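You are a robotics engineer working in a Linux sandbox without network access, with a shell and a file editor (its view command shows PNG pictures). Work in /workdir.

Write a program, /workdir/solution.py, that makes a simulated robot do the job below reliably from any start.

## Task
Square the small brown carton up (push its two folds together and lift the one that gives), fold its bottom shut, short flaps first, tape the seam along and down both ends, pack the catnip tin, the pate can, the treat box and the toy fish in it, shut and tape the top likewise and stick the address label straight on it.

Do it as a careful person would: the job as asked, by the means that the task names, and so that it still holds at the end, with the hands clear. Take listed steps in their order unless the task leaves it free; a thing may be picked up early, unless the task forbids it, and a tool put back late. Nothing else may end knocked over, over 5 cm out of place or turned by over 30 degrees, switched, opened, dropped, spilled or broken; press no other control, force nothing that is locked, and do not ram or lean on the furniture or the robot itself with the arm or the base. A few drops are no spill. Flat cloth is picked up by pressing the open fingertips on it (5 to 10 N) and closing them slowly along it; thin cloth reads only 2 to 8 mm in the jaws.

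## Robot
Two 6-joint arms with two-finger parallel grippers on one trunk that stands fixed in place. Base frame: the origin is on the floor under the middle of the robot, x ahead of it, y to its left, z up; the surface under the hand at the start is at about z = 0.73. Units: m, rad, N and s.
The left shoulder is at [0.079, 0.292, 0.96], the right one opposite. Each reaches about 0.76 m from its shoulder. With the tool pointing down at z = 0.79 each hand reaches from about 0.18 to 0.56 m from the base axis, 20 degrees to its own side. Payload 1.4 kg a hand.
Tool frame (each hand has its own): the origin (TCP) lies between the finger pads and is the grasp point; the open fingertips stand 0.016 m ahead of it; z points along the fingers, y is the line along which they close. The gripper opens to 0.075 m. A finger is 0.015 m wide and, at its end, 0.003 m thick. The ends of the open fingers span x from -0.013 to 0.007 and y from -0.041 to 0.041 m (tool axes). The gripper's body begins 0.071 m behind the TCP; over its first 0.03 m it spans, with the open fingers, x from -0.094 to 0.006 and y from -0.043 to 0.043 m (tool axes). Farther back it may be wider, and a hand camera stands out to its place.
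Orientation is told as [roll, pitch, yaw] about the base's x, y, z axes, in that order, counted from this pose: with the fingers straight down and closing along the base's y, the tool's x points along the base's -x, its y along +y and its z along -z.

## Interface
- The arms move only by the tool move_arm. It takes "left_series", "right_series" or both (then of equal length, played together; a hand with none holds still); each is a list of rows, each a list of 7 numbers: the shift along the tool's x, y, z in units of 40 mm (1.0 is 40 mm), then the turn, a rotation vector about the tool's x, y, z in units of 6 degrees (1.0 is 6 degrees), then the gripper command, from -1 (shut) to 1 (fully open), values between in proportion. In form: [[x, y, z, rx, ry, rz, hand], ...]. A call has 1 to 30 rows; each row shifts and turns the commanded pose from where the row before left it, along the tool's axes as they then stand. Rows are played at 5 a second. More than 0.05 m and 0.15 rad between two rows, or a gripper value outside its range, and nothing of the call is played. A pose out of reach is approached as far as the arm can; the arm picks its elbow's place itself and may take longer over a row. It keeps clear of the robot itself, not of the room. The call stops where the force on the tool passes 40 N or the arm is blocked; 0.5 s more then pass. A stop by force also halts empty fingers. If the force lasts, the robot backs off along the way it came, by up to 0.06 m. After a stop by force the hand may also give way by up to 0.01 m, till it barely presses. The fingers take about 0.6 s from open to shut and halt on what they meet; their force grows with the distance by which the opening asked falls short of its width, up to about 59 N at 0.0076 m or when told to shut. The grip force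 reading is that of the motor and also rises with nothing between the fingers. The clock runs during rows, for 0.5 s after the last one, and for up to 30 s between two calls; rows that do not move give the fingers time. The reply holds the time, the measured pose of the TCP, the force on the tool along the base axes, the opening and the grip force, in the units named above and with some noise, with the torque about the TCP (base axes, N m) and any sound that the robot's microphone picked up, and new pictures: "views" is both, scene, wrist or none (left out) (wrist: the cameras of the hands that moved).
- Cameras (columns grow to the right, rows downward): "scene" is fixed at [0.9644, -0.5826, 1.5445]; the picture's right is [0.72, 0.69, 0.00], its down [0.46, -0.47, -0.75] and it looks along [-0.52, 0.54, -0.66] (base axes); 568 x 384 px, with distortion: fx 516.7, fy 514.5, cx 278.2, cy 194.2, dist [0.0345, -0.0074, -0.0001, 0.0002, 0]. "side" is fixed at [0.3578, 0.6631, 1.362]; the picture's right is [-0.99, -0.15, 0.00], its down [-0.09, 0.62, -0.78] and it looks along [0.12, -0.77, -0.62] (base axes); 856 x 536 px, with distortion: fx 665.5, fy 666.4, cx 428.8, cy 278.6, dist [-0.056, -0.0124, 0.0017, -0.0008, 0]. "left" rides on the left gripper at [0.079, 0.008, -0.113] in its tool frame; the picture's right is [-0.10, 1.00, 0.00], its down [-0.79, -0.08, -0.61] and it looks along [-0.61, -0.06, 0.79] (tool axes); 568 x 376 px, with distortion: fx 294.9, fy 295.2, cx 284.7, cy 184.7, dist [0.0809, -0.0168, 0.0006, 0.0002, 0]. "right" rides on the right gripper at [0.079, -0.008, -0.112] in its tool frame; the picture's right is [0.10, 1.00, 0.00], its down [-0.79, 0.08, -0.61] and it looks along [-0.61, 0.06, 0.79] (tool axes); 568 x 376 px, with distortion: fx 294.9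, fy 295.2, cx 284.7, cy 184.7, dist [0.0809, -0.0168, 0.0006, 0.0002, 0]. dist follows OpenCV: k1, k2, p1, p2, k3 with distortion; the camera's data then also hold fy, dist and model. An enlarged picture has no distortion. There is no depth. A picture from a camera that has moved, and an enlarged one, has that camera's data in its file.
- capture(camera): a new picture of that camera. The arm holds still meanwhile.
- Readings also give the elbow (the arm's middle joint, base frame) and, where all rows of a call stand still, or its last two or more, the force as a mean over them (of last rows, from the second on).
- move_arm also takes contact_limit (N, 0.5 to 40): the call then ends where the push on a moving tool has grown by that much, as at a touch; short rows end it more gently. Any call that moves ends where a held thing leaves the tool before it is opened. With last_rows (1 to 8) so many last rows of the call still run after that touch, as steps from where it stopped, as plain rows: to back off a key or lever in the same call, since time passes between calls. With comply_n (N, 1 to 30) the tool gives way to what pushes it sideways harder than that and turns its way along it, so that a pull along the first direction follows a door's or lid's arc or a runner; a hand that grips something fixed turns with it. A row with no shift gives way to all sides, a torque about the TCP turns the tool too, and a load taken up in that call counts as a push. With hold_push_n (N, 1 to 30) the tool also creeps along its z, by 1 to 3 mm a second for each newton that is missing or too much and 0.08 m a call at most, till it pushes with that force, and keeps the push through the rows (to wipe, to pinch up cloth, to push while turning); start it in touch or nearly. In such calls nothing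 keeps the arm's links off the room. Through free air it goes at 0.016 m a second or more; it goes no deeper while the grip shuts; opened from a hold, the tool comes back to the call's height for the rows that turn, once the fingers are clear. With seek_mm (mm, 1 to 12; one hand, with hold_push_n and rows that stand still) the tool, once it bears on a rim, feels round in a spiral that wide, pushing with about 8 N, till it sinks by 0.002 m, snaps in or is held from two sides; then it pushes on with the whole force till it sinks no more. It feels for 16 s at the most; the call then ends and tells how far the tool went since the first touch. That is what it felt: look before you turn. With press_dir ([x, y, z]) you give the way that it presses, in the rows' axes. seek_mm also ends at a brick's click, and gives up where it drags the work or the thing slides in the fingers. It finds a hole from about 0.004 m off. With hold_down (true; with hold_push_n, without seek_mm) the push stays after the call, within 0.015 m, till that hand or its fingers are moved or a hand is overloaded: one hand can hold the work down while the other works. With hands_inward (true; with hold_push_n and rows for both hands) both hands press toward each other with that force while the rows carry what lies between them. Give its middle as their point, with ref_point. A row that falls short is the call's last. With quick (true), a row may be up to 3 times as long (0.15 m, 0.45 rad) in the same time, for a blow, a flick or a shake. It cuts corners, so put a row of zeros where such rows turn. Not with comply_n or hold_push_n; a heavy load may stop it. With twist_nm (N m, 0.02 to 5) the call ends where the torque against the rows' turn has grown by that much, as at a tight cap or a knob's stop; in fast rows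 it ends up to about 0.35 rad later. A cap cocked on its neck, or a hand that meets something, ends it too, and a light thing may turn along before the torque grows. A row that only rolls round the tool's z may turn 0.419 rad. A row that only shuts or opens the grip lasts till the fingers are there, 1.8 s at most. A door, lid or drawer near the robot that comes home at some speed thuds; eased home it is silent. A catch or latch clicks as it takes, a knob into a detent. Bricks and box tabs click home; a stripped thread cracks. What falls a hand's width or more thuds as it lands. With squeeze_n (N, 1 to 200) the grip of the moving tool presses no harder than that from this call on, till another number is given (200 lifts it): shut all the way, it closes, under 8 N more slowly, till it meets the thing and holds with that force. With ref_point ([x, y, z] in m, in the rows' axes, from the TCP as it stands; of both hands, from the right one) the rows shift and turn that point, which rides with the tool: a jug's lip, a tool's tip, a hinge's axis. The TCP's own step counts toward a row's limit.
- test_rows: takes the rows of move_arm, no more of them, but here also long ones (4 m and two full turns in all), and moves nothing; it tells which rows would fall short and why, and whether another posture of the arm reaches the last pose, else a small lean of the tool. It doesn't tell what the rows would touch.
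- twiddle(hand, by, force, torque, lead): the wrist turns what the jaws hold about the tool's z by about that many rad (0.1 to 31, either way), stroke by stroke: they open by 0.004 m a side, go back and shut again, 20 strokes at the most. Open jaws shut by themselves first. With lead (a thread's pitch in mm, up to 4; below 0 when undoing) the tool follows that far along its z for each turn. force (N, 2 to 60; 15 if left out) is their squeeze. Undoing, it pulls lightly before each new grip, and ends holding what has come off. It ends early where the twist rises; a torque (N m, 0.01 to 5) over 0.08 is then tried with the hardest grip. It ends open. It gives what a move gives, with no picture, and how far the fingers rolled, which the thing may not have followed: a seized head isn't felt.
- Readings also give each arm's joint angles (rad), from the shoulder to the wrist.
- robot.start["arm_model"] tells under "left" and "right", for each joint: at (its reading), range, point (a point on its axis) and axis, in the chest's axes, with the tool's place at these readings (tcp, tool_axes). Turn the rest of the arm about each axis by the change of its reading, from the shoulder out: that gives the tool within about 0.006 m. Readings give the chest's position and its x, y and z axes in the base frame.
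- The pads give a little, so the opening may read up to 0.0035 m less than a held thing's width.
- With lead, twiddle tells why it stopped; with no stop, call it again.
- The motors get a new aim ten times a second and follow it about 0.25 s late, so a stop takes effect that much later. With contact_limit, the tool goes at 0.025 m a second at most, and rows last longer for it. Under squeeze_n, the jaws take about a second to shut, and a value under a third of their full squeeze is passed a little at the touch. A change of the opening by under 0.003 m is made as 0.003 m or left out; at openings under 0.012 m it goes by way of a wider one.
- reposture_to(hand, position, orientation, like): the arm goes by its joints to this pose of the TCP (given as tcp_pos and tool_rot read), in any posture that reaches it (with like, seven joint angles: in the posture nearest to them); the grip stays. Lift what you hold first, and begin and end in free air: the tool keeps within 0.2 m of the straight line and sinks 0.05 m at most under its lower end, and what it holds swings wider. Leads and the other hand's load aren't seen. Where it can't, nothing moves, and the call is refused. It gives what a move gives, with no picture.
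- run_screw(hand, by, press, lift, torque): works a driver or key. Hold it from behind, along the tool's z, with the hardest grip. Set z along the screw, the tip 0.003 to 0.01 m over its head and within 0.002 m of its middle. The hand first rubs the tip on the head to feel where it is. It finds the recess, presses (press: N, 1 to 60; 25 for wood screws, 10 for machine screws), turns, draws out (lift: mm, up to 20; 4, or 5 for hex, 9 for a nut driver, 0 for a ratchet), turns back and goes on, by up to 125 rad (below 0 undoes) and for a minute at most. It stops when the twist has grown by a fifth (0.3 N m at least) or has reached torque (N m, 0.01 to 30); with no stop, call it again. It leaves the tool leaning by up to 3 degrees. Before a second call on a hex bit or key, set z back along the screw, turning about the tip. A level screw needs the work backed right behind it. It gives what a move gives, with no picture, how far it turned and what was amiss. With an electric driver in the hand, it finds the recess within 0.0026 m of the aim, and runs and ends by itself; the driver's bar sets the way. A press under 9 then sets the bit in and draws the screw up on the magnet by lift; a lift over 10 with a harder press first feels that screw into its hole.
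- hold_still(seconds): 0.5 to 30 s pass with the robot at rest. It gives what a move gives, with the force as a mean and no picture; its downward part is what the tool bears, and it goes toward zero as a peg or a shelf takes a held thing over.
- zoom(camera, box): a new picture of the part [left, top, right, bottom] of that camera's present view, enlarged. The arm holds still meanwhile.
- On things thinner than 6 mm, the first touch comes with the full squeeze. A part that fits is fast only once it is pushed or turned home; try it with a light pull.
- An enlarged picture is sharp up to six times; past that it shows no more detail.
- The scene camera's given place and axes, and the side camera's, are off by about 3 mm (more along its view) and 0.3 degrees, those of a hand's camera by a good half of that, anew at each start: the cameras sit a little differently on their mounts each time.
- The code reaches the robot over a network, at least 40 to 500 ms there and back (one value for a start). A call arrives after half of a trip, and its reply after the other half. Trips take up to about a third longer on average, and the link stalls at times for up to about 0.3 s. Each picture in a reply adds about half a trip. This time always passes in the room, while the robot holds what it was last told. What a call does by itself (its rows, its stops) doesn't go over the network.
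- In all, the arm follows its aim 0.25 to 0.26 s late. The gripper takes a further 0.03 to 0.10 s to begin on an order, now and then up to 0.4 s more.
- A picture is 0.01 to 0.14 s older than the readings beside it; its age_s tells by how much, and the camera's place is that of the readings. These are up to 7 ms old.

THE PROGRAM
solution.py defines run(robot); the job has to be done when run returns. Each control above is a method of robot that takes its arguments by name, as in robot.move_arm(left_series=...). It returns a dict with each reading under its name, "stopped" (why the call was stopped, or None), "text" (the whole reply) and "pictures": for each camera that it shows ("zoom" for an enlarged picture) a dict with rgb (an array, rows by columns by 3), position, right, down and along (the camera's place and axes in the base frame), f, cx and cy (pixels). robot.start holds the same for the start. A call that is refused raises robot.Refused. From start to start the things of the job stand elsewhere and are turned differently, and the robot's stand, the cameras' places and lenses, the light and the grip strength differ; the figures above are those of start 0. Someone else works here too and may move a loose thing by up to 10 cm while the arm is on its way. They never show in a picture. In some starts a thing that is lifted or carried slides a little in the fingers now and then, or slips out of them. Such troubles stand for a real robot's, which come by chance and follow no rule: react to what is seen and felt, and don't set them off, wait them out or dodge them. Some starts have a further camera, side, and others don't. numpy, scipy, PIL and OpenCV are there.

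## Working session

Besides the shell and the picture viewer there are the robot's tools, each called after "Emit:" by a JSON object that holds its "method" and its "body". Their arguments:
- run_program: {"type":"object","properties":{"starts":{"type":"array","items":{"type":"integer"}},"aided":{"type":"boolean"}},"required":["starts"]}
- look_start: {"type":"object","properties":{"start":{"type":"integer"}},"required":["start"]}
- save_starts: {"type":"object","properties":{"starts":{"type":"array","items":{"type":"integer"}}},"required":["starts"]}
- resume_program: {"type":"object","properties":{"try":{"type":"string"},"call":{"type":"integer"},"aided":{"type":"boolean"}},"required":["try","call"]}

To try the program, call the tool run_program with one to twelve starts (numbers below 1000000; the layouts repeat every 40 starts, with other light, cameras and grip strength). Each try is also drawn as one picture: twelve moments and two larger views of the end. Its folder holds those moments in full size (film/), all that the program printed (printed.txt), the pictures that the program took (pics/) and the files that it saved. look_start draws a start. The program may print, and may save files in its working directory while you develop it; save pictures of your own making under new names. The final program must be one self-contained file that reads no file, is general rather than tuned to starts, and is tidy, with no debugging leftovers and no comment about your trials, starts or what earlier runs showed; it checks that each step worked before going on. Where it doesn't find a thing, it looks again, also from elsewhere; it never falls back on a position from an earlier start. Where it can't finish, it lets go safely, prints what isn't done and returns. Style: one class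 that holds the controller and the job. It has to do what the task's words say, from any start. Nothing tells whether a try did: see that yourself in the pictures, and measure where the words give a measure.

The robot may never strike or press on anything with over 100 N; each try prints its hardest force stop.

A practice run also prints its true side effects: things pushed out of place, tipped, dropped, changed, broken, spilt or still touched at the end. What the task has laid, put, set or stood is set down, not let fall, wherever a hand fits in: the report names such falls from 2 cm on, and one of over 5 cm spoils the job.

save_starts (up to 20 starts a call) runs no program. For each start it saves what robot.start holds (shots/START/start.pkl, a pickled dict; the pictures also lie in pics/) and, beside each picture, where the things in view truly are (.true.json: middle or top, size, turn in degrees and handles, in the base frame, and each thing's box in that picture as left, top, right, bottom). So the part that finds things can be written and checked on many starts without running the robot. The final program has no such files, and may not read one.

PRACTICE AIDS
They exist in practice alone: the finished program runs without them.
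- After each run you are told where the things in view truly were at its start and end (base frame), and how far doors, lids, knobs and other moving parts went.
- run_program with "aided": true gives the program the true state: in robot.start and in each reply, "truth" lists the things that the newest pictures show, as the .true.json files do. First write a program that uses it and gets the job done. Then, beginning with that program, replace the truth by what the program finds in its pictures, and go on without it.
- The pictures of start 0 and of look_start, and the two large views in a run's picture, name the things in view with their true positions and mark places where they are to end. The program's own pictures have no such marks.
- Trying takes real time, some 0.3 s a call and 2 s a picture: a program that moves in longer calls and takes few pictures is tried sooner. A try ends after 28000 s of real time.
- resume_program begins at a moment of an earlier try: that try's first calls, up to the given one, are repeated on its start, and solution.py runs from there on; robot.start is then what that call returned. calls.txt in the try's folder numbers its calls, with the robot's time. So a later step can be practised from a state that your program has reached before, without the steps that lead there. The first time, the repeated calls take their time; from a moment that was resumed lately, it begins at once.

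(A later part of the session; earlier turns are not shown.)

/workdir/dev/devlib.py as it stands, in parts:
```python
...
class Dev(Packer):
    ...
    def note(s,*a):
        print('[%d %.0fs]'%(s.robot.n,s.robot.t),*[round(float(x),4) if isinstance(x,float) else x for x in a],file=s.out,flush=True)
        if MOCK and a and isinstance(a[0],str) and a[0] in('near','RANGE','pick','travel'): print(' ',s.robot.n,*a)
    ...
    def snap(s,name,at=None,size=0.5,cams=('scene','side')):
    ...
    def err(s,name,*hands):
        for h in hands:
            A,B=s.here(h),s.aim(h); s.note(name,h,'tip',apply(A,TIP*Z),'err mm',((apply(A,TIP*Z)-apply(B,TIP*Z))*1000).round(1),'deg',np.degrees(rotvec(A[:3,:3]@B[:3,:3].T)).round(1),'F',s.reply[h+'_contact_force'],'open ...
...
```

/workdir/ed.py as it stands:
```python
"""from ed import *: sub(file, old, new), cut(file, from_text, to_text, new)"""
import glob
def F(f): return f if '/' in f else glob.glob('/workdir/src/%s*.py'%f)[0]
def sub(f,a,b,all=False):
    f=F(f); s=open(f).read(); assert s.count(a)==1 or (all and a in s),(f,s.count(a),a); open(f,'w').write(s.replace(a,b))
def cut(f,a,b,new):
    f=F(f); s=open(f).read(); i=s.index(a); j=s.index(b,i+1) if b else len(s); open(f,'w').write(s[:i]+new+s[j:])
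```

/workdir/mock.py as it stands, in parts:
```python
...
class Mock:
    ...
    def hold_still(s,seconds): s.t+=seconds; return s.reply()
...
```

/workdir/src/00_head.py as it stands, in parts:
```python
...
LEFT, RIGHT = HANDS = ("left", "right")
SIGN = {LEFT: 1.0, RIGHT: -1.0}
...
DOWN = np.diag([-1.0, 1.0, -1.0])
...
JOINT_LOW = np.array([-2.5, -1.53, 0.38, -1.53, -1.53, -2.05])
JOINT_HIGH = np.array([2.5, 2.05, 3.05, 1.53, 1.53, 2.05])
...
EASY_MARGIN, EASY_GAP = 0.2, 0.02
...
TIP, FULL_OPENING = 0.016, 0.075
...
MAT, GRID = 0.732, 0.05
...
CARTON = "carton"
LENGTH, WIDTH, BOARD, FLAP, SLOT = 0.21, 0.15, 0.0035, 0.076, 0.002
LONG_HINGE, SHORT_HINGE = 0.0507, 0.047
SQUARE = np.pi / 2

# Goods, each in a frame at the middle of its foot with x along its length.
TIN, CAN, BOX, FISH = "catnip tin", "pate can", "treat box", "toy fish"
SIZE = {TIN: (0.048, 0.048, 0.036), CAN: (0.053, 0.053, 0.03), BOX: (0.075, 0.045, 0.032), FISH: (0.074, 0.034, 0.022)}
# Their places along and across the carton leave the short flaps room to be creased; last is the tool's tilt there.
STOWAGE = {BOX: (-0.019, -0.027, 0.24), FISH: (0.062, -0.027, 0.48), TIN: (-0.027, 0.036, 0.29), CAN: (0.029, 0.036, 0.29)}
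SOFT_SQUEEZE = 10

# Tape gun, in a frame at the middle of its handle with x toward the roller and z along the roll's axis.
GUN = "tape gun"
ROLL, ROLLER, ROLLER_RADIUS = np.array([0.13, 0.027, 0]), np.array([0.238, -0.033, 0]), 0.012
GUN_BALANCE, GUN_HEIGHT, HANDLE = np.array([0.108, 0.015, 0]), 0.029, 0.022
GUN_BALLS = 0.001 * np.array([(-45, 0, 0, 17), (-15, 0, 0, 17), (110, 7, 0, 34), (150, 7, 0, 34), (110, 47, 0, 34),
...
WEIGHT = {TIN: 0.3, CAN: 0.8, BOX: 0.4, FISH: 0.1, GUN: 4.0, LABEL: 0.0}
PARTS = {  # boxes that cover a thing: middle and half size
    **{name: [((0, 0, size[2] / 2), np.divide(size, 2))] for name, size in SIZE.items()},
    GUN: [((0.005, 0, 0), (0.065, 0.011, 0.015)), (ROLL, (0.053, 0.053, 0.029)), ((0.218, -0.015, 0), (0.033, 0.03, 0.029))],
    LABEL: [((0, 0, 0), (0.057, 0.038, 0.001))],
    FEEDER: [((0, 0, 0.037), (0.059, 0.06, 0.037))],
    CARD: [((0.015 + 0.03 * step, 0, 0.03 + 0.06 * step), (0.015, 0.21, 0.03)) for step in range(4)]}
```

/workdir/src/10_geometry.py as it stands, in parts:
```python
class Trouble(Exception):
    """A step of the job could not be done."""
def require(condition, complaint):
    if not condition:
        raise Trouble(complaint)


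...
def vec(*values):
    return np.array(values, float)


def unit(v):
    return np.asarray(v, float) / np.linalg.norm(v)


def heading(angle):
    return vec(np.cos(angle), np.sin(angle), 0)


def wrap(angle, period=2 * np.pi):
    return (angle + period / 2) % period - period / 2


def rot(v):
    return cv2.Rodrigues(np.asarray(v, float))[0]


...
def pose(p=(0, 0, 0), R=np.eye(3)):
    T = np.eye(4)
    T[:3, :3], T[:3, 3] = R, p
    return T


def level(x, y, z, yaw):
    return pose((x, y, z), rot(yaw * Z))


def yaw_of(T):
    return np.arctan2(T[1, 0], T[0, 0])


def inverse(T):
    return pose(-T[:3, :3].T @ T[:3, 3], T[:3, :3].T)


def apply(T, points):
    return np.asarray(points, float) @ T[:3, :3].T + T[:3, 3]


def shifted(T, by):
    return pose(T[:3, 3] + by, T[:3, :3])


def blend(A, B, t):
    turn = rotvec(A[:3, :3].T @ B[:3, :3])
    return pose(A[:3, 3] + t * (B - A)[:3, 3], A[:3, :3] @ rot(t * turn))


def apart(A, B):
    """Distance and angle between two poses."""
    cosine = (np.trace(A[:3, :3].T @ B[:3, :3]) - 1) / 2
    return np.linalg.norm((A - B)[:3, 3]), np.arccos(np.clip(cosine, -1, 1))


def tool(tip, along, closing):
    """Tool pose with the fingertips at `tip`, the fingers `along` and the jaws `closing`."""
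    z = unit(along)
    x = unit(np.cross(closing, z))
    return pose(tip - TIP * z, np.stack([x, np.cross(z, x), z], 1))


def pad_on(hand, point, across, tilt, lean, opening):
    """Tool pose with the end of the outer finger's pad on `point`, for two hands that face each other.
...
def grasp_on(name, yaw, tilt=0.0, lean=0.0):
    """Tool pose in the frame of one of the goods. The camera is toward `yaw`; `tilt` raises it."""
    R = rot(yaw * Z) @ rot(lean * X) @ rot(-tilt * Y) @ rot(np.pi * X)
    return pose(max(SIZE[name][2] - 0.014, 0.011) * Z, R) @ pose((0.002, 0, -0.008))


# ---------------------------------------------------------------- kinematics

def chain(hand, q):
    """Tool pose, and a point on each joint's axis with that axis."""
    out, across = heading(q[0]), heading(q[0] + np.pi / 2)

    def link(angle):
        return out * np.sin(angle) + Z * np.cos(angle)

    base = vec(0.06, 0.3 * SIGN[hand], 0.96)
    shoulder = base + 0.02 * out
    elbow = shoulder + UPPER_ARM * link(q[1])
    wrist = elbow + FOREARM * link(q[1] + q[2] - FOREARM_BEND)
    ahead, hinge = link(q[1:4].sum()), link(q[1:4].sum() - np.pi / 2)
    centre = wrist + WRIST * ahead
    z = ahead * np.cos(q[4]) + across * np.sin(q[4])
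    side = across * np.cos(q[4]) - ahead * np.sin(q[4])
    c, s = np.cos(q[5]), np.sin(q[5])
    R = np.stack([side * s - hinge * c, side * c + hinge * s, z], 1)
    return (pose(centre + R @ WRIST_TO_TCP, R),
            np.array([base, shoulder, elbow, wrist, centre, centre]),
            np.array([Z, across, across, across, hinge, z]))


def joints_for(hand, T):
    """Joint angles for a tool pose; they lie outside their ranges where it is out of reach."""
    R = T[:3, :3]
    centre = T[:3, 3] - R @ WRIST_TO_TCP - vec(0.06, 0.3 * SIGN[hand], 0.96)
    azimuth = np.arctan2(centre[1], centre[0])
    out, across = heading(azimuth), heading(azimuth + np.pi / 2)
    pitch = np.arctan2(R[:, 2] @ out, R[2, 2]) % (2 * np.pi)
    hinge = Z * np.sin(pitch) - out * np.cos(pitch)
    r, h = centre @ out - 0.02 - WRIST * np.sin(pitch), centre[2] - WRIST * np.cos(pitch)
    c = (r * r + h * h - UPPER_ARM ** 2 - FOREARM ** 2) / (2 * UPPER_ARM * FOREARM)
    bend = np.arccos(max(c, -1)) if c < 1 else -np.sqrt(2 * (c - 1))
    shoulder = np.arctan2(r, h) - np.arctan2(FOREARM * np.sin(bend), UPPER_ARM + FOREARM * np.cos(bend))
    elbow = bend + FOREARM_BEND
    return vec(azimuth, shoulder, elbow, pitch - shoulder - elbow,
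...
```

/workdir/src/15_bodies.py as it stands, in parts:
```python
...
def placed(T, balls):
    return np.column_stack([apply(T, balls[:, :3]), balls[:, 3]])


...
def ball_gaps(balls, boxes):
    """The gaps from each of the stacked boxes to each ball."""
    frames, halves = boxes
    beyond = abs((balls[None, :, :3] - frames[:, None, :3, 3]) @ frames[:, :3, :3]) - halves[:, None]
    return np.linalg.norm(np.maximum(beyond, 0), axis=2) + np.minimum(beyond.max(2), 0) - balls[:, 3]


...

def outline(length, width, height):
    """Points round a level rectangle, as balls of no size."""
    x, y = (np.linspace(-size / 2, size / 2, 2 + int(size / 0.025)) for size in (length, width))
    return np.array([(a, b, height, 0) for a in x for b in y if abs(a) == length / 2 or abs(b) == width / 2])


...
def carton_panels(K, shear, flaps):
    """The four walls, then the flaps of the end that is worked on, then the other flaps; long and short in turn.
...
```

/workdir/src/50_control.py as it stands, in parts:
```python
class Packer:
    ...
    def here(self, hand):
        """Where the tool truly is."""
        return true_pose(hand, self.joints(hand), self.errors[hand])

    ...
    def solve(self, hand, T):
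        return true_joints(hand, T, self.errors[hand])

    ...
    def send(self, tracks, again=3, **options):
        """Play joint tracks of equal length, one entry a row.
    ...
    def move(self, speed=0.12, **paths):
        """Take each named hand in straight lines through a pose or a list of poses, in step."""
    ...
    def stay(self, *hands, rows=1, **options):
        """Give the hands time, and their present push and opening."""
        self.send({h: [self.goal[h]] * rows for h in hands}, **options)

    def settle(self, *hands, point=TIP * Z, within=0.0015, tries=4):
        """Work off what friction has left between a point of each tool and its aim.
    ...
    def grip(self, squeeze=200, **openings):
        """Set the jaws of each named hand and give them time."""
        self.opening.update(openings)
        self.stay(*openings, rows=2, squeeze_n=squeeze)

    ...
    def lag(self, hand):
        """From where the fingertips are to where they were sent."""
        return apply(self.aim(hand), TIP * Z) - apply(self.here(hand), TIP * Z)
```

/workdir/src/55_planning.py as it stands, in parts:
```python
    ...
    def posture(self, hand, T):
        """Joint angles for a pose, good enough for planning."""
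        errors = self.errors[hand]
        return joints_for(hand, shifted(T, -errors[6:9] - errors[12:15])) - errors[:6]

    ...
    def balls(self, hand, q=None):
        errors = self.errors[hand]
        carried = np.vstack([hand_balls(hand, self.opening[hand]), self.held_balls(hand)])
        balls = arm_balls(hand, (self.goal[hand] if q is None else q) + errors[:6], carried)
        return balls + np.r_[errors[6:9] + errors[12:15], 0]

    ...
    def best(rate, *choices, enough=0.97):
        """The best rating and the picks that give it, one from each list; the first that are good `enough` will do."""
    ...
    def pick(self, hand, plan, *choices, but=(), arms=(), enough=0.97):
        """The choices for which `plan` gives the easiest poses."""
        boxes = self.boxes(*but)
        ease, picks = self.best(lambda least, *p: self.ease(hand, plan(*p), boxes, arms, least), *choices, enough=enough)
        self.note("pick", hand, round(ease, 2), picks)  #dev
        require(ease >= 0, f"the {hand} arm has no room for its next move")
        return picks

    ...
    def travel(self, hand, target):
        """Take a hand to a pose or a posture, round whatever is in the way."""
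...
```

```bash
cd /workdir && cat > src/70_goods.py <<'EOF'

    # ------------------------------------------------------------ carrying things

    def remember(self, name, T):
        self.things[name] = T
        self.solids[name] = (carton_panels(T, self.shear, self.flaps) if name == CARTON
                             else [(T @ pose(middle), vec(*half)) for middle, half in PARTS[name]])

    @contextlib.contextmanager
    def as_if_holding(self, hand, name, grasp):
        real, self.carried = self.carried, {**self.carried, hand: (name, grasp)}
        try:
            yield
        finally:
            self.carried = real

    def check_hold(self, hand):
        name, _ = self.carried[hand]
        if self.jaws(hand) < GRIPPED[name] / 2:
            del self.carried[hand]
            self.remember(name, self.things[name])
            raise Trouble(f"the {name} is not in the hand")

    def pick_up(self, hand, name, grasp):
        """Take a thing, after a last look at it from close by."""
        expected = self.things[name]
        self.travel(hand, shifted(expected @ grasp, HOVER * Z))
        self.see(name, hand)
        distance, angle = apart(expected, self.things[name])
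        require(distance < 0.015 and angle < 0.25, f"the {name} is not where it was")
        target = self.things[name] @ grasp
        self.move(**{hand: shifted(target, 0.03 * Z)})
        self.settle(hand, within=0.003)
        self.move(0.06, **{hand: target})
        self.settle(hand, tries=2)
        self.grip(200 if name == GUN else SOFT_SQUEEZE, **{hand: 0.0})
        self.carried[hand] = name, grasp
        del self.solids[name]
        self.move(0.06, **{hand: shifted(target, 0.03 * Z)})
        self.check_hold(hand)

    def put_down(self, hand, T):
        name, grasp = self.carried[hand]
        self.travel(hand, shifted(T @ grasp, 0.03 * Z))
        self.check_hold(hand)
        self.move(0.04, **{hand: shifted(T @ grasp, -0.002 * Z)})
        self.release(hand, T, 0.02)
        self.move(**{hand: shifted(T @ grasp, HOVER * Z)})

    def release(self, hand, T, play):
        name, _ = self.carried.pop(hand)
        self.remember(name, T)
        self.stay(hand)
        self.grip(**{hand: GRIPPED[name] + play})

    # ------------------------------------------------------------ the goods

    def packing_grasp(self, name, T):
        """How easily the right hand takes a thing at T in the way that packing needs, and that grasp."""
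        self.opening[RIGHT] = GRIPPED[name] + 0.022
        boxes = self.boxes(name)
        grasps = [grasp_on(name, yaw, STOWAGE[name][2]) for yaw in grasp_yaws(name)]
        ease, (grasp,) = self.best(lambda least, G: self.ease(RIGHT, hovering(T @ G), boxes, least=least), grasps, enough=0.7)
        return ease, grasp

    def is_aside(self, name):
        T = self.things[name]
        return T[1, 3] < min(-0.29, self.side - 0.73) and self.packing_grasp(name, T)[0] > 0.35

    def set_aside(self, name):
        """Take one of the goods to a free place on the right, or else nearer to the right arm."""
        T, boxes, options = self.things[name], self.boxes(name), []
        for hand in (RIGHT, LEFT):
            self.opening[hand] = GRIPPED[name] + 0.022

            def rate(least, askew, lean, tilt, yaw):
                return self.ease(hand, hovering(T @ grasp_on(name, yaw + askew, tilt, lean)), boxes, least=least)

            ease, picks = self.best(rate, (0,) if name in ROUND else (0, 0.35, -0.35), (0, 0.2, -0.2, 0.4, -0.4),
                                    (0, -0.2, 0.2, -0.4, -0.55, -0.7, -0.8, -0.88), grasp_yaws(name), enough=0.45)
            options.append((ease, hand, grasp_on(name, picks[3] + picks[0], picks[2], picks[1]), grasp_on(name, *picks[:1:-1])))
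            self.note("pick", name, hand, round(ease, 2), picks)  #dev
            if ease > 0.1:
                break
        ease, hand, grasp, aligned = max(options, key=lambda option: option[0])
        if ease < 0:
            return self.rake(name)
        edge = min(-0.31, self.side - 0.75)
        spots = sorted(itertools.product(np.arange(self.front + 0.05, 0.65, 0.03), np.arange(-0.7, 0.3, 0.03)),
                       key=lambda spot: np.hypot(spot[0] - 0.34, spot[1] + 0.45) + 2 * max(0, spot[1] - edge))
        others = self.boxes("table", name)

        def rate_place(least, spot, turn):
            place = level(*spot, MAT, yaw_of(T) + turn)
            room = min(ball_gaps(placed(place, outline(*SIZE[name][:2], 0.005)), others).min() / 0.04 - 0.4,
                       1 if spot[1] < edge else 0.2)
            room = room if room <= least else min(room, self.ease(hand, hovering(place @ aligned), boxes, least=least))
            return room if room <= max(least, 0.3) else min(room, max(self.packing_grasp(name, place)[0], 0.3))

        room, (spot, turn) = self.best(rate_place, spots, (0, -0.5, 0.5, -1, 1, -1.5, 1.5), enough=0.55)
        self.note("pick", "spot", round(room, 2), vec(*spot), turn)  #dev
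        require(room > 0, f"there is no free place for the {name}")
        self.pick_up(hand, name, grasp)
        self.carried[hand] = name, aligned
        self.put_down(hand, level(*spot, MAT, yaw_of(T) + turn))

    def rake(self, name):
        """Draw a thing that is too far to be gripped nearer, with the fingertips on its top."""
        top = self.things[name][:3, 3] + SIZE[name][2] * Z
        hand = LEFT if top[1] > 0 else RIGHT
        self.opening[hand] = 0.012
        outward = np.arctan2(top[1] - 0.3 * SIGN[hand], top[0] - 0.06)

        def plan(tilt, roll):
            T = level(*top, outward) @ tool(0 * Z, X * np.sin(tilt) - Z * np.cos(tilt), Y) @ level(0, 0, 0, roll)
            return [shifted(T, 0.03 * Z), T, shifted(T, -0.06 * heading(outward))]

        above, on, drawn = plan(*self.pick(hand, plan, (0.8, 0.9, 1.0, 1.1), (0, 0.5, -0.5), but=(name,), enough=0.4))
        self.travel(hand, above)
        self.push[hand] = -2.5 * Z, TIP * Z
        self.move(0.04, **{hand: [on, drawn]})
        self.push.clear()
        self.move(**{hand: shifted(drawn, HOVER * Z)})
        self.see(name, hand)

    def clear_mat(self):
        for name in sorted(SIZE, key=lambda name: np.linalg.norm(self.things[name][:2, 3] - (0.06, -0.3))):
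            self.achieve(lambda: self.is_aside(name), lambda: self.set_aside(name), tries=6, park=False)

    def way_out(self, T):
        """Poses of the right hand that lead up out of the carton from T, each nudged to where it has most room."""
        boxes, scale = self.boxes("table"), vec(1, 1, 0, 8, 8, 8)

        def nudged(T, x):
            return pose(T[:3, 3] + (x * scale)[:3], rot((x * scale)[3:]) @ T[:3, :3])

        def misfit(x, T):
            q = self.posture(RIGHT, nudged(T, x))
            room = np.r_[ball_gaps(self.balls(RIGHT, q), boxes).min(0), np.minimum(q - JOINT_LOW, JOINT_HIGH - q) / 8]
            return np.r_[np.maximum(1 - room / EASY_GAP, 0) ** 2, 20 * x]

        way = [T, shifted(T, 0.02 * Z)]
        while way[-1][2, 3] < MAT + 0.235:
            T = shifted(way[-1], 0.02 * Z)
            way.append(nudged(T, least_squares(misfit, np.zeros(6), args=(T,), x_scale=0.005, max_nfev=12).x))
        self.note("pick", "way", [round(self.ease(RIGHT, [T], self.boxes(*SIZE)), 2) for T in way])  #dev
        return way

    def packing_ease(self, K, least):
        return self.ease(RIGHT, [T for name in STOWAGE for T in hovering(K @ stowed(name)[1])], self.boxes(CARTON, *SIZE), least=least)

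    def stow(self, name):
        """Set one of the goods down on its place in the carton."""
        self.bring_carton(self.packing_ease, (0.38, -0.05), (-0.9, -0.75, -1.05))
        ease, grasp = self.packing_grasp(name, self.things[name])
        if ease < 0.1:
            return self.set_aside(name)
        self.pick_up(RIGHT, name, grasp)
        K = self.things[CARTON]
        self.see_carton()
        require(apart(K, self.things[CARTON])[0] < 0.02, "the carton is not where it was")
        place, target = (self.things[CARTON] @ T for T in stowed(name))
        way = self.way_out(target)
        self.travel(RIGHT, way[-1])
        self.check_hold(RIGHT)
        for stretch in (way[:6:-1], way[6:2:-1], way[2::-1]):
            self.settle(RIGHT, within=0.0025, tries=2)
            self.move(0.06, right=stretch)
            self.err("stow", RIGHT)  #dev
            require(np.linalg.norm(self.lag(RIGHT)) < 0.014, "the hand does not get into the carton")
        self.snap("in", K[:3, 3] + .1 * Z, .45, ("scene",))  #dev
        self.release(RIGHT, place, 0.01)
        self.move(0.08, right=way[1:])

    def is_packed(self, name):
        return all(abs(apply(inverse(self.things[CARTON]), self.things[name][:3, 3])) < (LENGTH / 2, WIDTH / 2, 0.06))

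    def pack(self):
        for name in STOWAGE:
            self.achieve(lambda: self.is_packed(name), lambda: self.stow(name), tries=6)
EOF
cat > src/75_carton.py <<'EOF'

    # ------------------------------------------------------------ squaring the carton up

    def squaring_plan(self, K, least=-np.inf):
        """How easily the folds of the carton at K are pushed together, and how far each hand is skewed for it."""
        boxes, ease, skews = self.boxes(CARTON), 1, {}
        self.opening = dict(FOLD_OPENING)
        for hand in HANDS:
            def rate(least, skew):
                T = fold_pose(K, self.shear, hand, self.shear, skew)
                poses = [shifted(T, -0.015 * SIGN[hand] * K[:3, 0]), fold_pose(K, self.shear, hand, 1.83, skew)]
                return self.ease(hand, poses, boxes, least=least)

            if ease > least:
                rating, (skews[hand],) = self.best(rate, SIGN[hand] * vec(0, 0.35, 0.6, -0.3), enough=0.6)
                ease = min(ease, rating)
        return ease, skews

    def flat_room(self, K):
        """The gap between the flat carton at K and the things round it."""
        edge = placed(level(*K[:3, 3], yaw_of(K)), outline(LENGTH + WIDTH, 2 * (LONG_HINGE + FLAP), 0.005))
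        return ball_gaps(edge, self.boxes("table", CARTON)).min()

    def squaring_ease(self, K, least=-np.inf):
        room = min(self.flat_room(K), K[0, 3] - 0.18 * abs(K[0, 0]) - self.front - 0.06) / EASY_GAP
        room = min(room, 1 if abs(wrap(yaw_of(K) + SQUARE)) < 0.3 else 0)
        return room if room <= least else min(room, self.squaring_plan(K, least)[0])

    def drag_flat(self, target):
        """Press on the flat carton and slide it as far toward `target` as the room and one hold allow."""
        K, boxes = self.things[CARTON], self.boxes(CARTON)
        centre, turn = K[:3, 3], wrap(yaw_of(target) - yaw_of(K))
        self.opening = {h: 0.05 for h in HANDS}
        needed = min(self.flat_room(K), 0.015) - 0.002

        def moved(by, angle, part=1):
            return pose(centre + part * by, rot(part * angle * Z)) @ pose(-centre)

        def hold(hand, spot, motion):
            outward = unit((spot - (0.06, 0.3 * SIGN[hand], 0)) * (1, 1, 0))
            poses = [tool(np.r_[spot[:2], MAT + 0.01], tilt * outward - Z, np.cross(Z, outward)) for tilt in (0, 0.25, 0.5)]
            ease, (T,) = self.best(lambda least, T: self.ease(hand, [T, motion @ T], boxes, least=least), poses, enough=0.3)
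            on_table = min(spot[0], apply(motion, spot)[0]) > self.front + 0.01
            return {hand: T} if ease > 0.15 and on_table else {}

        def holds(by, angle):
            if min(self.flat_room(moved(by, angle, part) @ K) for part in np.arange(8, 0, -1) / 8) < needed:
                return {}
            for skew in (0, -0.4, 0.4):
                arm = 0.1 * heading(SQUARE + skew - angle / 2)
                both = {**hold(LEFT, centre + arm, moved(by, angle)), **hold(RIGHT, centre - arm, moved(by, angle))}
                if len(both) == 2:
                    return both
            return {} if angle else hold(LEFT, centre, moved(by, 0)) or hold(RIGHT, centre, moved(by, 0))

        steps = itertools.product(np.clip(turn, -0.8, 0.8) * vec(1, 0.5, 0), *[np.arange(-0.12, 0.121, 0.03)] * 2)
        for angle, *off in sorted(steps, key=lambda step: 0.3 * abs(turn - step[0]) + np.hypot(*step[1:])):
            by = np.r_[target[:2, 3] + off - centre[:2], 0]
            poses = holds(by, angle) if centre[0] + by[0] > self.front + 0.06 else {}
            if poses:
                break
        self.note("pick", "drag", list(poses), centre, by, np.degrees([turn, angle]))  #dev
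        require(poses, "the flat carton cannot be slid into place")
        for hand, T in poses.items():
            self.travel(hand, shifted(T, 0.03 * Z))
        self.move(0.04, **poses)
        motion = moved(by, angle)
        self.push = {h: (2 * unit((motion @ T - T)[:3, 3] - 1e-6 * Z) - 5 * Z, TIP * Z) for h, T in poses.items()}
        self.move(0.06, **{h: [moved(by, angle, part) @ T for part in (0, 0.25, 0.5, 0.75, 1)] for h, T in poses.items()})
        self.remember(CARTON, motion @ K)

    def place_flat(self):
        K = self.things[CARTON]

        def at(spot, yaw):
            return pose((*spot, K[2, 3]), rot((yaw - yaw_of(K)) * Z) @ K[:3, :3])

        top, picks = self.best(lambda least, *p: self.squaring_ease(at(*p), least), self.spots((0.44, 0.03)),
                               vec(0, 0.2, -0.2) - SQUARE)
        self.note("pick", "flat place", round(top, 2), picks)  #dev

        def is_placed():
            self.see_carton()
            K = self.things[CARTON]
            return apart(K, at(*picks))[0] < 0.04 and self.squaring_ease(K) > min(top, 0.6) / 2

        self.achieve(is_placed, lambda: self.drag_flat(at(*picks)), tries=8)

    def push_folds(self):
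        """Push the two folds together, lift the one that gives, and take it well past square as card springs back."""
        if self.shear < 0.25:
            self.place_flat()
        K, first = self.things[CARTON], self.shear
        skews, inward = self.squaring_plan(K)[1], {h: SIGN[h] * K[:3, 0] for h in HANDS}

        def at(shear, back=0.0, up=0.0):
            return {h: shifted(fold_pose(K, first, h, shear, skews[h]), up * Z - back * inward[h]) for h in HANDS}

        def press(force, shear, down=0.0):
            slope = np.arctan2(WIDTH * np.sin(shear), LENGTH + WIDTH * np.cos(shear))
            self.push = {LEFT: (force * np.cos(slope) * inward[LEFT] - (1.5 + force / 8) * Z, TIP * Z),
                         RIGHT: (force * (np.cos(slope) * inward[RIGHT] - np.sin(slope) * Z) - down * Z, TIP * Z)}

        def check(limit):
            self.err("fold", *HANDS)  #dev
            require(max(np.linalg.norm(self.lag(h)) for h in HANDS) < limit, "a fold has slipped off the fingertips")

        for hand, T in at(first, 0.015, 0.04).items():
            self.travel(hand, T)
        self.move(**at(first, 0.014, 0.008))
        self.settle(*HANDS)
        press(0, first, 2)
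        self.move(0.03, **at(first, 0.012, -0.001 - 0.006 * (first > 0.1)))
        self.move(0.02, **at(first, 0, -0.001 - 0.006 * (first > 0.1)))
        for force in np.unique(np.minimum((4, 7, 12, 18), np.interp(first, *FOLD_FORCE))):
            press(force, first, 1.5 * (force < 7))
            self.stay(*HANDS, rows=2)
            if force == 7:
                self.move(0.03, right=at(first, 0, 0.015)[RIGHT])
            check(0.025 + 0.02 * (first > 0.1))
        self.shear = 1.4
        self.remember(CARTON, pose(np.r_[K[:2, 3], MAT + WIDTH / 2 + BOARD], K[:3, :3]))
        for shear, force in zip(*FOLD_FORCE):
            if shear > first + 0.05:
                press(force, shear)
                self.move(0.05, **at(shear))
                check(0.04)

        def lean(shear, force):
            self.push = {RIGHT: (force * unit(0.35 * inward[RIGHT] - Z), TIP * Z)}
            self.move(0.05, right=at(shear)[RIGHT])

        lean(1.83, 5)
        self.move(left=[at(1.83, 0.04, 0.05)[LEFT], at(1.83, 0.12, 0.2)[LEFT]])
        lean(2.1, 4)
        lean(2.32, 4)
        self.robot.hold_still(seconds=SETTING)
        for shear, force in ((2.06, 2), (1.8, 1), (1.54, 0), (1.22, 0)):
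            lean(shear, force)
        self.move(right=at(1.22, 0.03, 0.03)[RIGHT])

    def square_up(self):
        self.achieve(lambda: self.see_carton() and self.shear > 1.25, self.push_folds, tries=6)

    # ------------------------------------------------------------ turning and moving the carton

    def tip_up(self):
        """Pinch the uppermost flap of the lying carton and lift it until the carton stands on its other end."""
        K = self.things[CARTON]
        ahead, axis = -K[:3, 2], np.cross(K[:3, 2], Z)
        roof = max(range(4), key=lambda index: self.solids[CARTON][index][0][2, 3])
        wall, half = self.solids[CARTON][roof]
        hinge = wall @ pose(half[2] * Z)
        reach = np.max((box_corners(self.solids[CARTON]) - K[:3, 3]) @ ahead)
        foot = np.r_[(K[:3, 3] + reach * ahead)[:2], MAT]
        slide = vec(max(0.41, self.front + 0.1), np.clip(K[1, 3], -0.03, 0.12), MAT) - (K[2, 3] - MAT) * ahead - foot

        def motion(angle):
            part = np.clip((angle - 0.12) / 1.1, 0, 1)
            return pose(foot + part * slide + 0.012 * np.sin(np.pi * part) * Z, rot(angle * axis)) @ pose(-foot)

        def plan(first, last, skew, flip):
            grasp = tool(vec(-0.04 * skew, 0, 0.038), skew * X - Z, flip * Y)
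            way = [motion(angle) @ hinge @ pose(R=rot((angle - np.clip(angle + 0.3, first, last)) * X)) @ grasp
                   for angle in np.linspace(0.12, SQUARE, 9)]
            entry = shifted(way[0], apply(hinge, vec(-0.04 * skew, 0, 0.024)) - apply(way[0], TIP * Z))
            return [entry @ pose(-0.07 * Z), entry] + way + [way[-1] @ pose(-0.05 * Z)]

        self.opening = {h: 0.07 for h in HANDS}
        boxes = self.boxes(CARTON)
        ease, (*picks, hand) = self.best(lambda least, *p: self.ease(p[-1], plan(*p[:-1]), boxes, least=least),
                                         (0.6, 0.75), (1.35, 1.2), (0.45, -0.45, 0, 0.8, -0.8), (1, -1), HANDS, enough=0.5)
        self.note("pick", "tip up", round(ease, 2), picks, hand)  #dev
        require(ease > 0, "no arm can tip the carton up")
        way = plan(*picks)
        self.travel(hand, shifted(way[0], -0.02 * Z))
        self.move(0.08, **{hand: way[1]})
        self.opening[hand] = 0.01
        self.move(0.05, **{hand: way[2]})
        self.pinch(hand)
        self.snap("pinch", K[:3, 3] + .05 * Z, .6, ("scene",))  #dev
        self.remember(CARTON, motion(SQUARE) @ K)
        self.move(0.08, **{hand: way[3:-3]})
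        self.snap("mid", K[:3, 3] + .05 * Z, .6, ("scene",))  #dev
        self.move(0.04, **{hand: way[-3:-1]})
        self.snap("up", K[:3, 3] + .05 * Z, .6, ("scene",)); self.err("up", hand)  #dev
        self.grip(**{hand: 0.03})
        self.move(**{hand: way[-1]})

    def pinch(self, hand):
        self.grip(FLAP_SQUEEZE, **{hand: 0.0})
        require(self.jaws(hand) > 0.0012, "the flap is not between the fingers")

    def roll_over(self):
        """Clamp the upturned carton near an upper corner, lift it till it hangs and lay it on its far short wall."""
        K = self.carton_frame(X)
        ahead, across, height = K[:3, 0], np.cross(Z, K[:3, 0]), 2 * LONG_HINGE + FLAP + BOARD / 2
        foot = np.r_[(K[:3, 3] + (LENGTH / 2 + BOARD) * ahead)[:2], MAT]
        slide = vec(max(0.45, self.front + 0.1), 0.03, MAT) - height / 2 * ahead - foot
        radius = (height - 0.025) * Z - (LENGTH - 0.018) * ahead
        upright = np.arctan2(-radius @ ahead, radius[2])
        stages = [(0, 0, 0.045, 0.015), (0, 0, 0, 0.01), *((upright * part, 0.6 * part, 0, 0) for part in np.arange(6) / 5),
                  (upright, 0.7, 0.008, 0), (upright, 1, 0.008, 0),
                  *((angle, 1, 0, 0) for angle in np.linspace(upright + 0.1, SQUARE, 5)),
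                  (SQUARE, 1, 0, 0.012), (SQUARE, 1, 0.045, 0.015)]

        def motion(angle, part, up):
            return pose(foot + part * slide + up * Z, rot(angle * across)) @ pose(-foot)

        self.opening, ways = {h: FULL_OPENING for h in HANDS}, {}
        for hand in HANDS:
            def plan(tilt, swing, lean):
                return [pad_on(hand, apply(motion(angle, part, up), foot + radius + SIGN[hand] * (WIDTH / 2 + BOARD + out) * across),
                               across, tilt, lean - swing * min(1, angle / upright), FULL_OPENING) for angle, part, up, out in stages]

            ways[hand] = plan(*self.pick(hand, plan, (0.75, 0.85), (0.6, 0.3, 0), (0.5, 0.7, 0.2, 0.9), but=(CARTON,), enough=0.5))
        for hand in HANDS:
            self.travel(hand, ways[hand][0])
        self.move(0.08, **{h: way[1] for h, way in ways.items()})
        self.settle(*HANDS, tries=2)
        self.push = {h: (-5 * SIGN[h] * across, vec(0, SIGN[h] * FULL_OPENING / 2, TIP)) for h in HANDS}
        self.move(0.03, **{h: way[2] for h, way in ways.items()})
        self.err("clamp", *HANDS)  #dev
        self.move(0.06, **{h: way[3:8] for h, way in ways.items()})
        self.snap("hang", K[:3, 3] + .05 * Z, .7, ("scene",)); self.err("hang", *HANDS)  #dev
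        require((self.lag(LEFT) - self.lag(RIGHT)) @ across < 0.02, "the carton has slipped from the hands")
        self.remember(CARTON, motion(SQUARE, 1, 0) @ K)
        self.move(0.06, **{h: way[8:-2] for h, way in ways.items()})
        self.push.clear()
        self.move(0.06, **{h: way[-2:] for h, way in ways.items()})

    def stand_up(self):
        """Bring the end that is to be worked on to the top."""
        self.achieve(lambda: self.see_carton() and self.things[CARTON][2, 2] > 0.5,
                     lambda: self.roll_over() if self.things[CARTON][2, 2] < -0.5 else self.tip_up(), tries=6)

    def turn_over(self):
        self.shear, self.flaps = np.pi - self.shear, self.flaps[::-1, [2, 1, 0, 3]]
        self.remember(CARTON, self.things[CARTON] @ pose(R=rot(np.pi * X)))
        self.stand_up()

    def carton_frame(self, toward):
        """The carton's pose, with its length counted in the direction nearer to `toward`."""
        if self.things[CARTON][:3, 0] @ toward < 0:
            self.flaps = np.roll(self.flaps, 2, axis=1)
            self.remember(CARTON, self.things[CARTON] @ level(0, 0, 0, np.pi))
        return self.things[CARTON]

    def spots(self, near):
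        spots = itertools.product(np.arange(max(0.34, self.front + 0.07), 0.55, 0.02), np.arange(-0.14, 0.25, 0.02))
        return sorted(spots, key=lambda spot: np.linalg.norm(np.subtract(spot, near)))

    def bring_carton(self, rate, near, yaws):
        """See to it that the standing carton is at a place that `rate` likes."""
        self.see_carton()
        height, others = self.things[CARTON][2, 3], self.boxes("table", CARTON, *filter(self.is_packed, SIZE))
        edge = outline(LENGTH + 0.02, WIDTH + 0.02, 0)
        edge = np.vstack([edge + vec(0, 0, MAT + up - height, 0) for up in (0.02, 0.075)])

        def rating(K, least=-np.inf):
            room = ball_gaps(placed(K, edge), others).min() / EASY_GAP
            return room if room <= least else min(room, rate(K, least))

        top, (spot, yaw) = self.best(lambda least, spot, yaw: rating(level(*spot, height, yaw), least),
                                     self.spots(near), yaws, enough=0.8)
        target = level(*spot, height, yaw)
        self.note("pick", "place", round(top, 2), vec(*spot), yaw, "now", round(rating(self.carton_frame(heading(yaw))), 2))  #dev

        def is_there():
            self.see_carton()
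            K = self.carton_frame(heading(yaw))
            distance, angle = apart(K, target)
            return angle < 0.25 and K[0, 3] > self.front + 0.05 and (rating(K) > min(top, 0.8) / 2 or distance + angle / 5 < 0.012)

        self.achieve(is_there, lambda: self.shift_carton(target), tries=6)

    def shift_carton(self, target):
        """Lift the open carton by a long flap and take it as far toward `target` as one grip allows."""
        K = self.things[CARTON]
        packed = list(filter(self.is_packed, SIZE))

        def plan(part, skew, hand, index, flip):
            motion = blend(K, target, part) @ inverse(K)
            grasp = self.solids[CARTON][index][0] @ tool(0.005 * Z, skew * X - Z, flip * Y)
            return [grasp @ pose(-0.05 * Z), grasp, shifted(grasp, 0.006 * Z),
                    shifted(blend(K, target, part / 2) @ inverse(K) @ grasp, 0.006 * Z),
                    shifted(motion @ grasp, 0.006 * Z), motion @ grasp, motion @ grasp @ pose(-0.05 * Z)]

        self.opening = {h: 0.036 for h in HANDS}
        boxes = self.boxes(CARTON)
        ease, picks = self.best(lambda least, *p: self.ease(p[2], plan(*p), boxes, least=least),
                                (1, 0.6, 0.3), (0, 0.3, -0.3, 0.6, -0.6, 1, -1), HANDS, (4, 6), (1, -1), enough=0.3)
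        self.note("pick", "shift", round(ease, 2), picks)  #dev
        require(ease > 0, "no arm can move the carton")
        hand, way, motion = picks[2], plan(*picks), blend(K, target, picks[0]) @ inverse(K)
        self.travel(hand, way[0])
        self.move(**{hand: way[1]})
        self.pinch(hand)
        for name in [CARTON] + packed:
            self.remember(name, motion @ self.things[name])
        self.move(0.06, **{hand: way[2:-1]})
        self.grip(**{hand: 0.036})
        self.move(**{hand: way[-1]})

    # ------------------------------------------------------------ folding the flaps

    def hinges(self, K, pair):
        """The way from the right hand's flap of a pair to the left hand's, and the middle of each one's hinge."""
        across = K[:3, 1 - pair] * np.sign(K[1, 1 - pair])
        half, height = ((WIDTH, LONG_HINGE), (LENGTH, SHORT_HINGE))[pair]
        return across, {h: K[:3, 3] + SIGN[h] * (half + BOARD) / 2 * across + height * Z for h in HANDS}

    def fold_pair(self, pair, end):
        """Fold two opposite flaps in at once, so that the pushes cancel, and hold them till their creases have set."""
        across, hinge = self.hinges(self.things[CARTON], pair)
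        angle = {h: self.flaps[0, max((pair, pair + 2), key=lambda i: SIGN[h] * self.solids[CARTON][i][0][:3, 3] @ across)]
                 for h in HANDS}

        def jaws(a):
            return np.interp(a, (0.6, 1.3), (0.06, 0.02))

        def normal(hand, a):
            return SIGN[hand] * across * np.cos(a) + Z * np.sin(a)

        def at(hand, a, tilt, lean, gap=0.002):
            point = hinge[hand] + np.interp(a, (0.35, 1.2), (0.055, 0.042)) * normal(hand, a + SQUARE) + gap * normal(hand, a)
            return pad_on(hand, point, across, tilt * np.interp(a, (0.5, 1.3), (0.6, 1)), lean, jaws(a))

        def felt(hand):
            arm = apply(self.here(hand), (-0.002, SIGN[hand] * self.opening[hand] / 2, TIP)) - hinge[hand]
            return np.arctan2(-SIGN[hand] * arm @ across, arm[2]) + 0.035

        self.opening = {h: jaws(angle[h]) for h in HANDS}
        style = {h: self.pick(h, lambda *p: [shifted(at(h, angle[h], *p, 0.012), 0.035 * Z), at(h, end, *p)],
                              (0.75, 0.85, 0.95), (0.15, 0.35, -0.1, 0.55, 0.7), but=(CARTON,), enough=0.6) for h in HANDS}
        for hand in HANDS:
            self.travel(hand, shifted(at(hand, angle[hand], *style[hand], 0.012), 0.035 * Z))
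        self.move(**{h: at(h, angle[h], *style[h], 0.008) for h in HANDS})
        self.flaps[0, pair::2] = SPRING_BACK * (end - 0.1)
        for _ in range(14):
            aim = {h: min(angle[h] + 0.35, min(angle.values()) + 0.56, end) for h in HANDS}
            self.opening = {h: jaws(aim[h]) for h in HANDS}
            self.push = {h: (-np.interp(angle[h], (0, 0.17, 0.7, 1.57), (3.5, 5, 5, 3.5)) * normal(h, angle[h]),
                             vec(0, SIGN[h] * self.opening[h] / 2, TIP)) for h in HANDS}
            self.move(0.05, **{h: at(h, aim[h], *style[h]) for h in HANDS})
            angle = {h: felt(h) for h in HANDS}
            self.note("fold", np.degrees(list(angle.values())).round())  #dev
            if min(aim.values()) == end and min(angle.values()) > end - 0.23:
                self.robot.hold_still(seconds=SETTING)
                break
        self.push.clear()
        self.move(0.06, **{h: [at(h, 0.75 * angle[h], *style[h]), at(h, 0.45 * angle[h], *style[h]),
                               shifted(at(h, 0.2, *style[h], 0.02), 0.02 * Z)] for h in HANDS})
        self.remember(CARTON, self.things[CARTON])

    def crease_pose(self, K, hand, opening, up, lean=0.3, tilt=0.1):
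        across, hinge = self.hinges(K, SHORT)
        return pad_on(hand, hinge[hand] + 0.0028 * SIGN[hand] * across + up * Z, across, tilt, lean, opening)

    def crease(self):
        """Squeeze each short flap against its wall, so that it stays down while the long flaps are folded over it."""
        K, depth = self.things[CARTON], 0.022
        self.opening = {h: 0.05 for h in HANDS}
        style = {h: self.pick(h, lambda *p: [self.crease_pose(K, h, 0.04, up, *p) for up in (0.05, -depth)],
                              (0.3, 0.4, 0.2), (0.1, 0.2, 0.3), but=(CARTON,), enough=0.5) for h in HANDS}

        def at(opening, up):
            return {h: self.crease_pose(K, h, opening, up, *style[h]) for h in HANDS}

        for hand, T in at(0.04, 0.05).items():
            self.travel(hand, T)
        self.settle(*HANDS, tries=2)
        self.push = {h: (-4 * Z, TIP * Z) for h in HANDS}
        self.move(0.05, **at(0.042, -depth))
        self.flaps[0, SHORT::2] = 1.64
        for opening in (0.036, 0.025, 0.0133):
            self.opening = {h: opening for h in HANDS}
            self.send({h: [self.solve(h, T)] * 2 for h, T in at(opening, -depth).items()}, squeeze_n=30)
        self.robot.hold_still(seconds=SETTING)
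        self.snap("crease", K[:3, 3], .5, ("scene",)); self.err("crease", *HANDS)  #dev
        self.push.clear()
        self.opening = {h: 0.045 for h in HANDS}
        self.move(0.06, **at(0.035, -depth / 2))
        self.move(0.08, **at(0.035, 0.03))
        self.remember(CARTON, K)

    def creasing_ease(self, K, least):
        boxes = self.boxes(CARTON, *SIZE)
        return min(self.ease(h, [self.crease_pose(K, h, 0.04, up) for up in (0.05, -0.022)], boxes, least=least) for h in HANDS)

    def fold_short_flaps(self):
        def fold():
            self.bring_carton(self.creasing_ease, (0.4, 0.0), (SQUARE, SQUARE - 0.2))
            return self.fold_pair(SHORT, 1.95) if self.flaps[0, SHORT::2].min() < 0.8 else self.crease()

        self.achieve(lambda: self.see_carton() and self.flaps[0, SHORT::2].min() > 1.5, fold, tries=6)

    def fold_long_flaps(self):
        def fold():
            self.bring_carton(self.taping_ease, *TAPING_PLACE)
            self.fold_pair(LONG, SQUARE)

        self.achieve(lambda: self.see_carton() and self.flaps[0, LONG::2].min() > 0.7, fold)
EOF
python3 - <<'EOF'
from ed import *
sub('00',"SQUARE = np.pi / 2\n",'''SQUARE = np.pi / 2
LONG, SHORT = 0, 1
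SPRING_BACK, SETTING = 0.59, 6  # a crease keeps this part of the angle at which it is held for so many seconds
FLAP_SQUEEZE = 25
FOLD_OPENING = {LEFT: 0.0, RIGHT: 0.0093}
FOLD_FORCE = (0.21, 0.35, 0.52, 0.79, 1.05, 1.31, 1.57, 1.83), (18, 15, 12, 9, 7, 6, 5, 4)  # by the walls' angle
TAPING_PLACE = (0.4, 0.05), (0.4, 0.55, 0.28)
''')
sub('00',"SOFT_SQUEEZE = 10\n","ROUND = TIN, CAN\nSOFT_SQUEEZE, HOVER = 10, 0.06\n")
sub('00',"PARTS = {","GRIPPED = {GUN: 0.022, **{name: size[1] for name, size in SIZE.items()}}\nPARTS = {")
sub('00',"GUN_BALANCE, GUN_HEIGHT, HANDLE = np.array([0.108, 0.015, 0]), 0.029, 0.022","GUN_BALANCE, GUN_HEIGHT = np.array([0.108, 0.015, 0]), 0.029")
sub('10','''@ pose((0.002, 0, -0.008))
''','''@ pose((0.002, 0, -0.008))


def grasp_yaws(name):
    return np.arange(0, 2 * np.pi, np.pi / 9 if name in ROUND else np.pi)


def hovering(T):
    return [T, shifted(T, HOVER * Z)]


def stowed(name):
    """The poses of one of the goods and of the tool that sets it down, in the upright carton's frame."""
    along, across, tilt = STOWAGE[name]
    lean = 0.33 if across > 0 else -0.15
    place = pose((along, across, BOARD / 2 - SHORT_HINGE))
    grasp = grasp_on(name, np.pi * (along < 0), tilt, lean * np.sign(along))
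    return place, shifted(place @ grasp, abs(lean) * GRIPPED[name] / 3 * Z)


def fold_pose(K, first, hand, shear, skew):
    """Tool pose with a fingertip's edge on a fold of the lying carton, as its walls go from `first` to `shear`.

    The left fold stays on the mat and slides toward the right one, which rises.
    """
    along, inward = K[:3, 0], rot(skew * Z) @ K[:3, 0] * SIGN[hand]
    slid = 0.6 * WIDTH * (np.cos(first) - max(np.cos(shear), 0)) - (LENGTH + WIDTH * np.cos(first)) / 2
    point, tilt = np.r_[K[:2, 3], MAT + BOARD] + slid * along, max(0.55, (shear - 1.05) * (hand == LEFT))
    if hand == RIGHT:
        point += (LENGTH + WIDTH * np.cos(shear)) * along + (WIDTH * np.sin(shear) - 0.0007) * Z
    T = tool(point, inward * np.sin(tilt) - Z * np.cos(tilt), -SIGN[hand] * inward) @ pose(0.002 * X)
    return shifted(T, -(0.003 + FOLD_OPENING[hand] / 2) * (inward * np.cos(tilt) + Z * np.sin(tilt)))


def gun_grasp(flipped):
    """Tool pose in the gun's frame; flipped, the camera is toward the roller."""
    return pose((0.05 if flipped else 0.04, 0, -0.009), DOWN @ rot(flipped * np.pi * Z))


def gun_on_seam(along, up, tilt):
    """The gun's pose with its roller at a place in the seam's frame and its handle tilted ahead."""
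    R = rot(tilt * Y) @ np.stack([-Z, -X, Y], 1)
    return pose(vec(along, 0, up) - R @ ROLLER, R)


def press_pose(along, across, bearing, tilt):
    """Tool pose in the seam's frame with both fingertips on the carton's top."""
    return level(along, across, 0, bearing) @ tool(0 * Z, X * np.sin(tilt) - Z * np.cos(tilt), Y)
''')
sub('15','def outline(','''def box_corners(boxes):
    signs = np.array(list(itertools.product((-1, 1), repeat=3)))
    return np.array([apply(T, signs * half) for T, half in boxes])


def outline(''')
EOF
```

```text
(no output)
```

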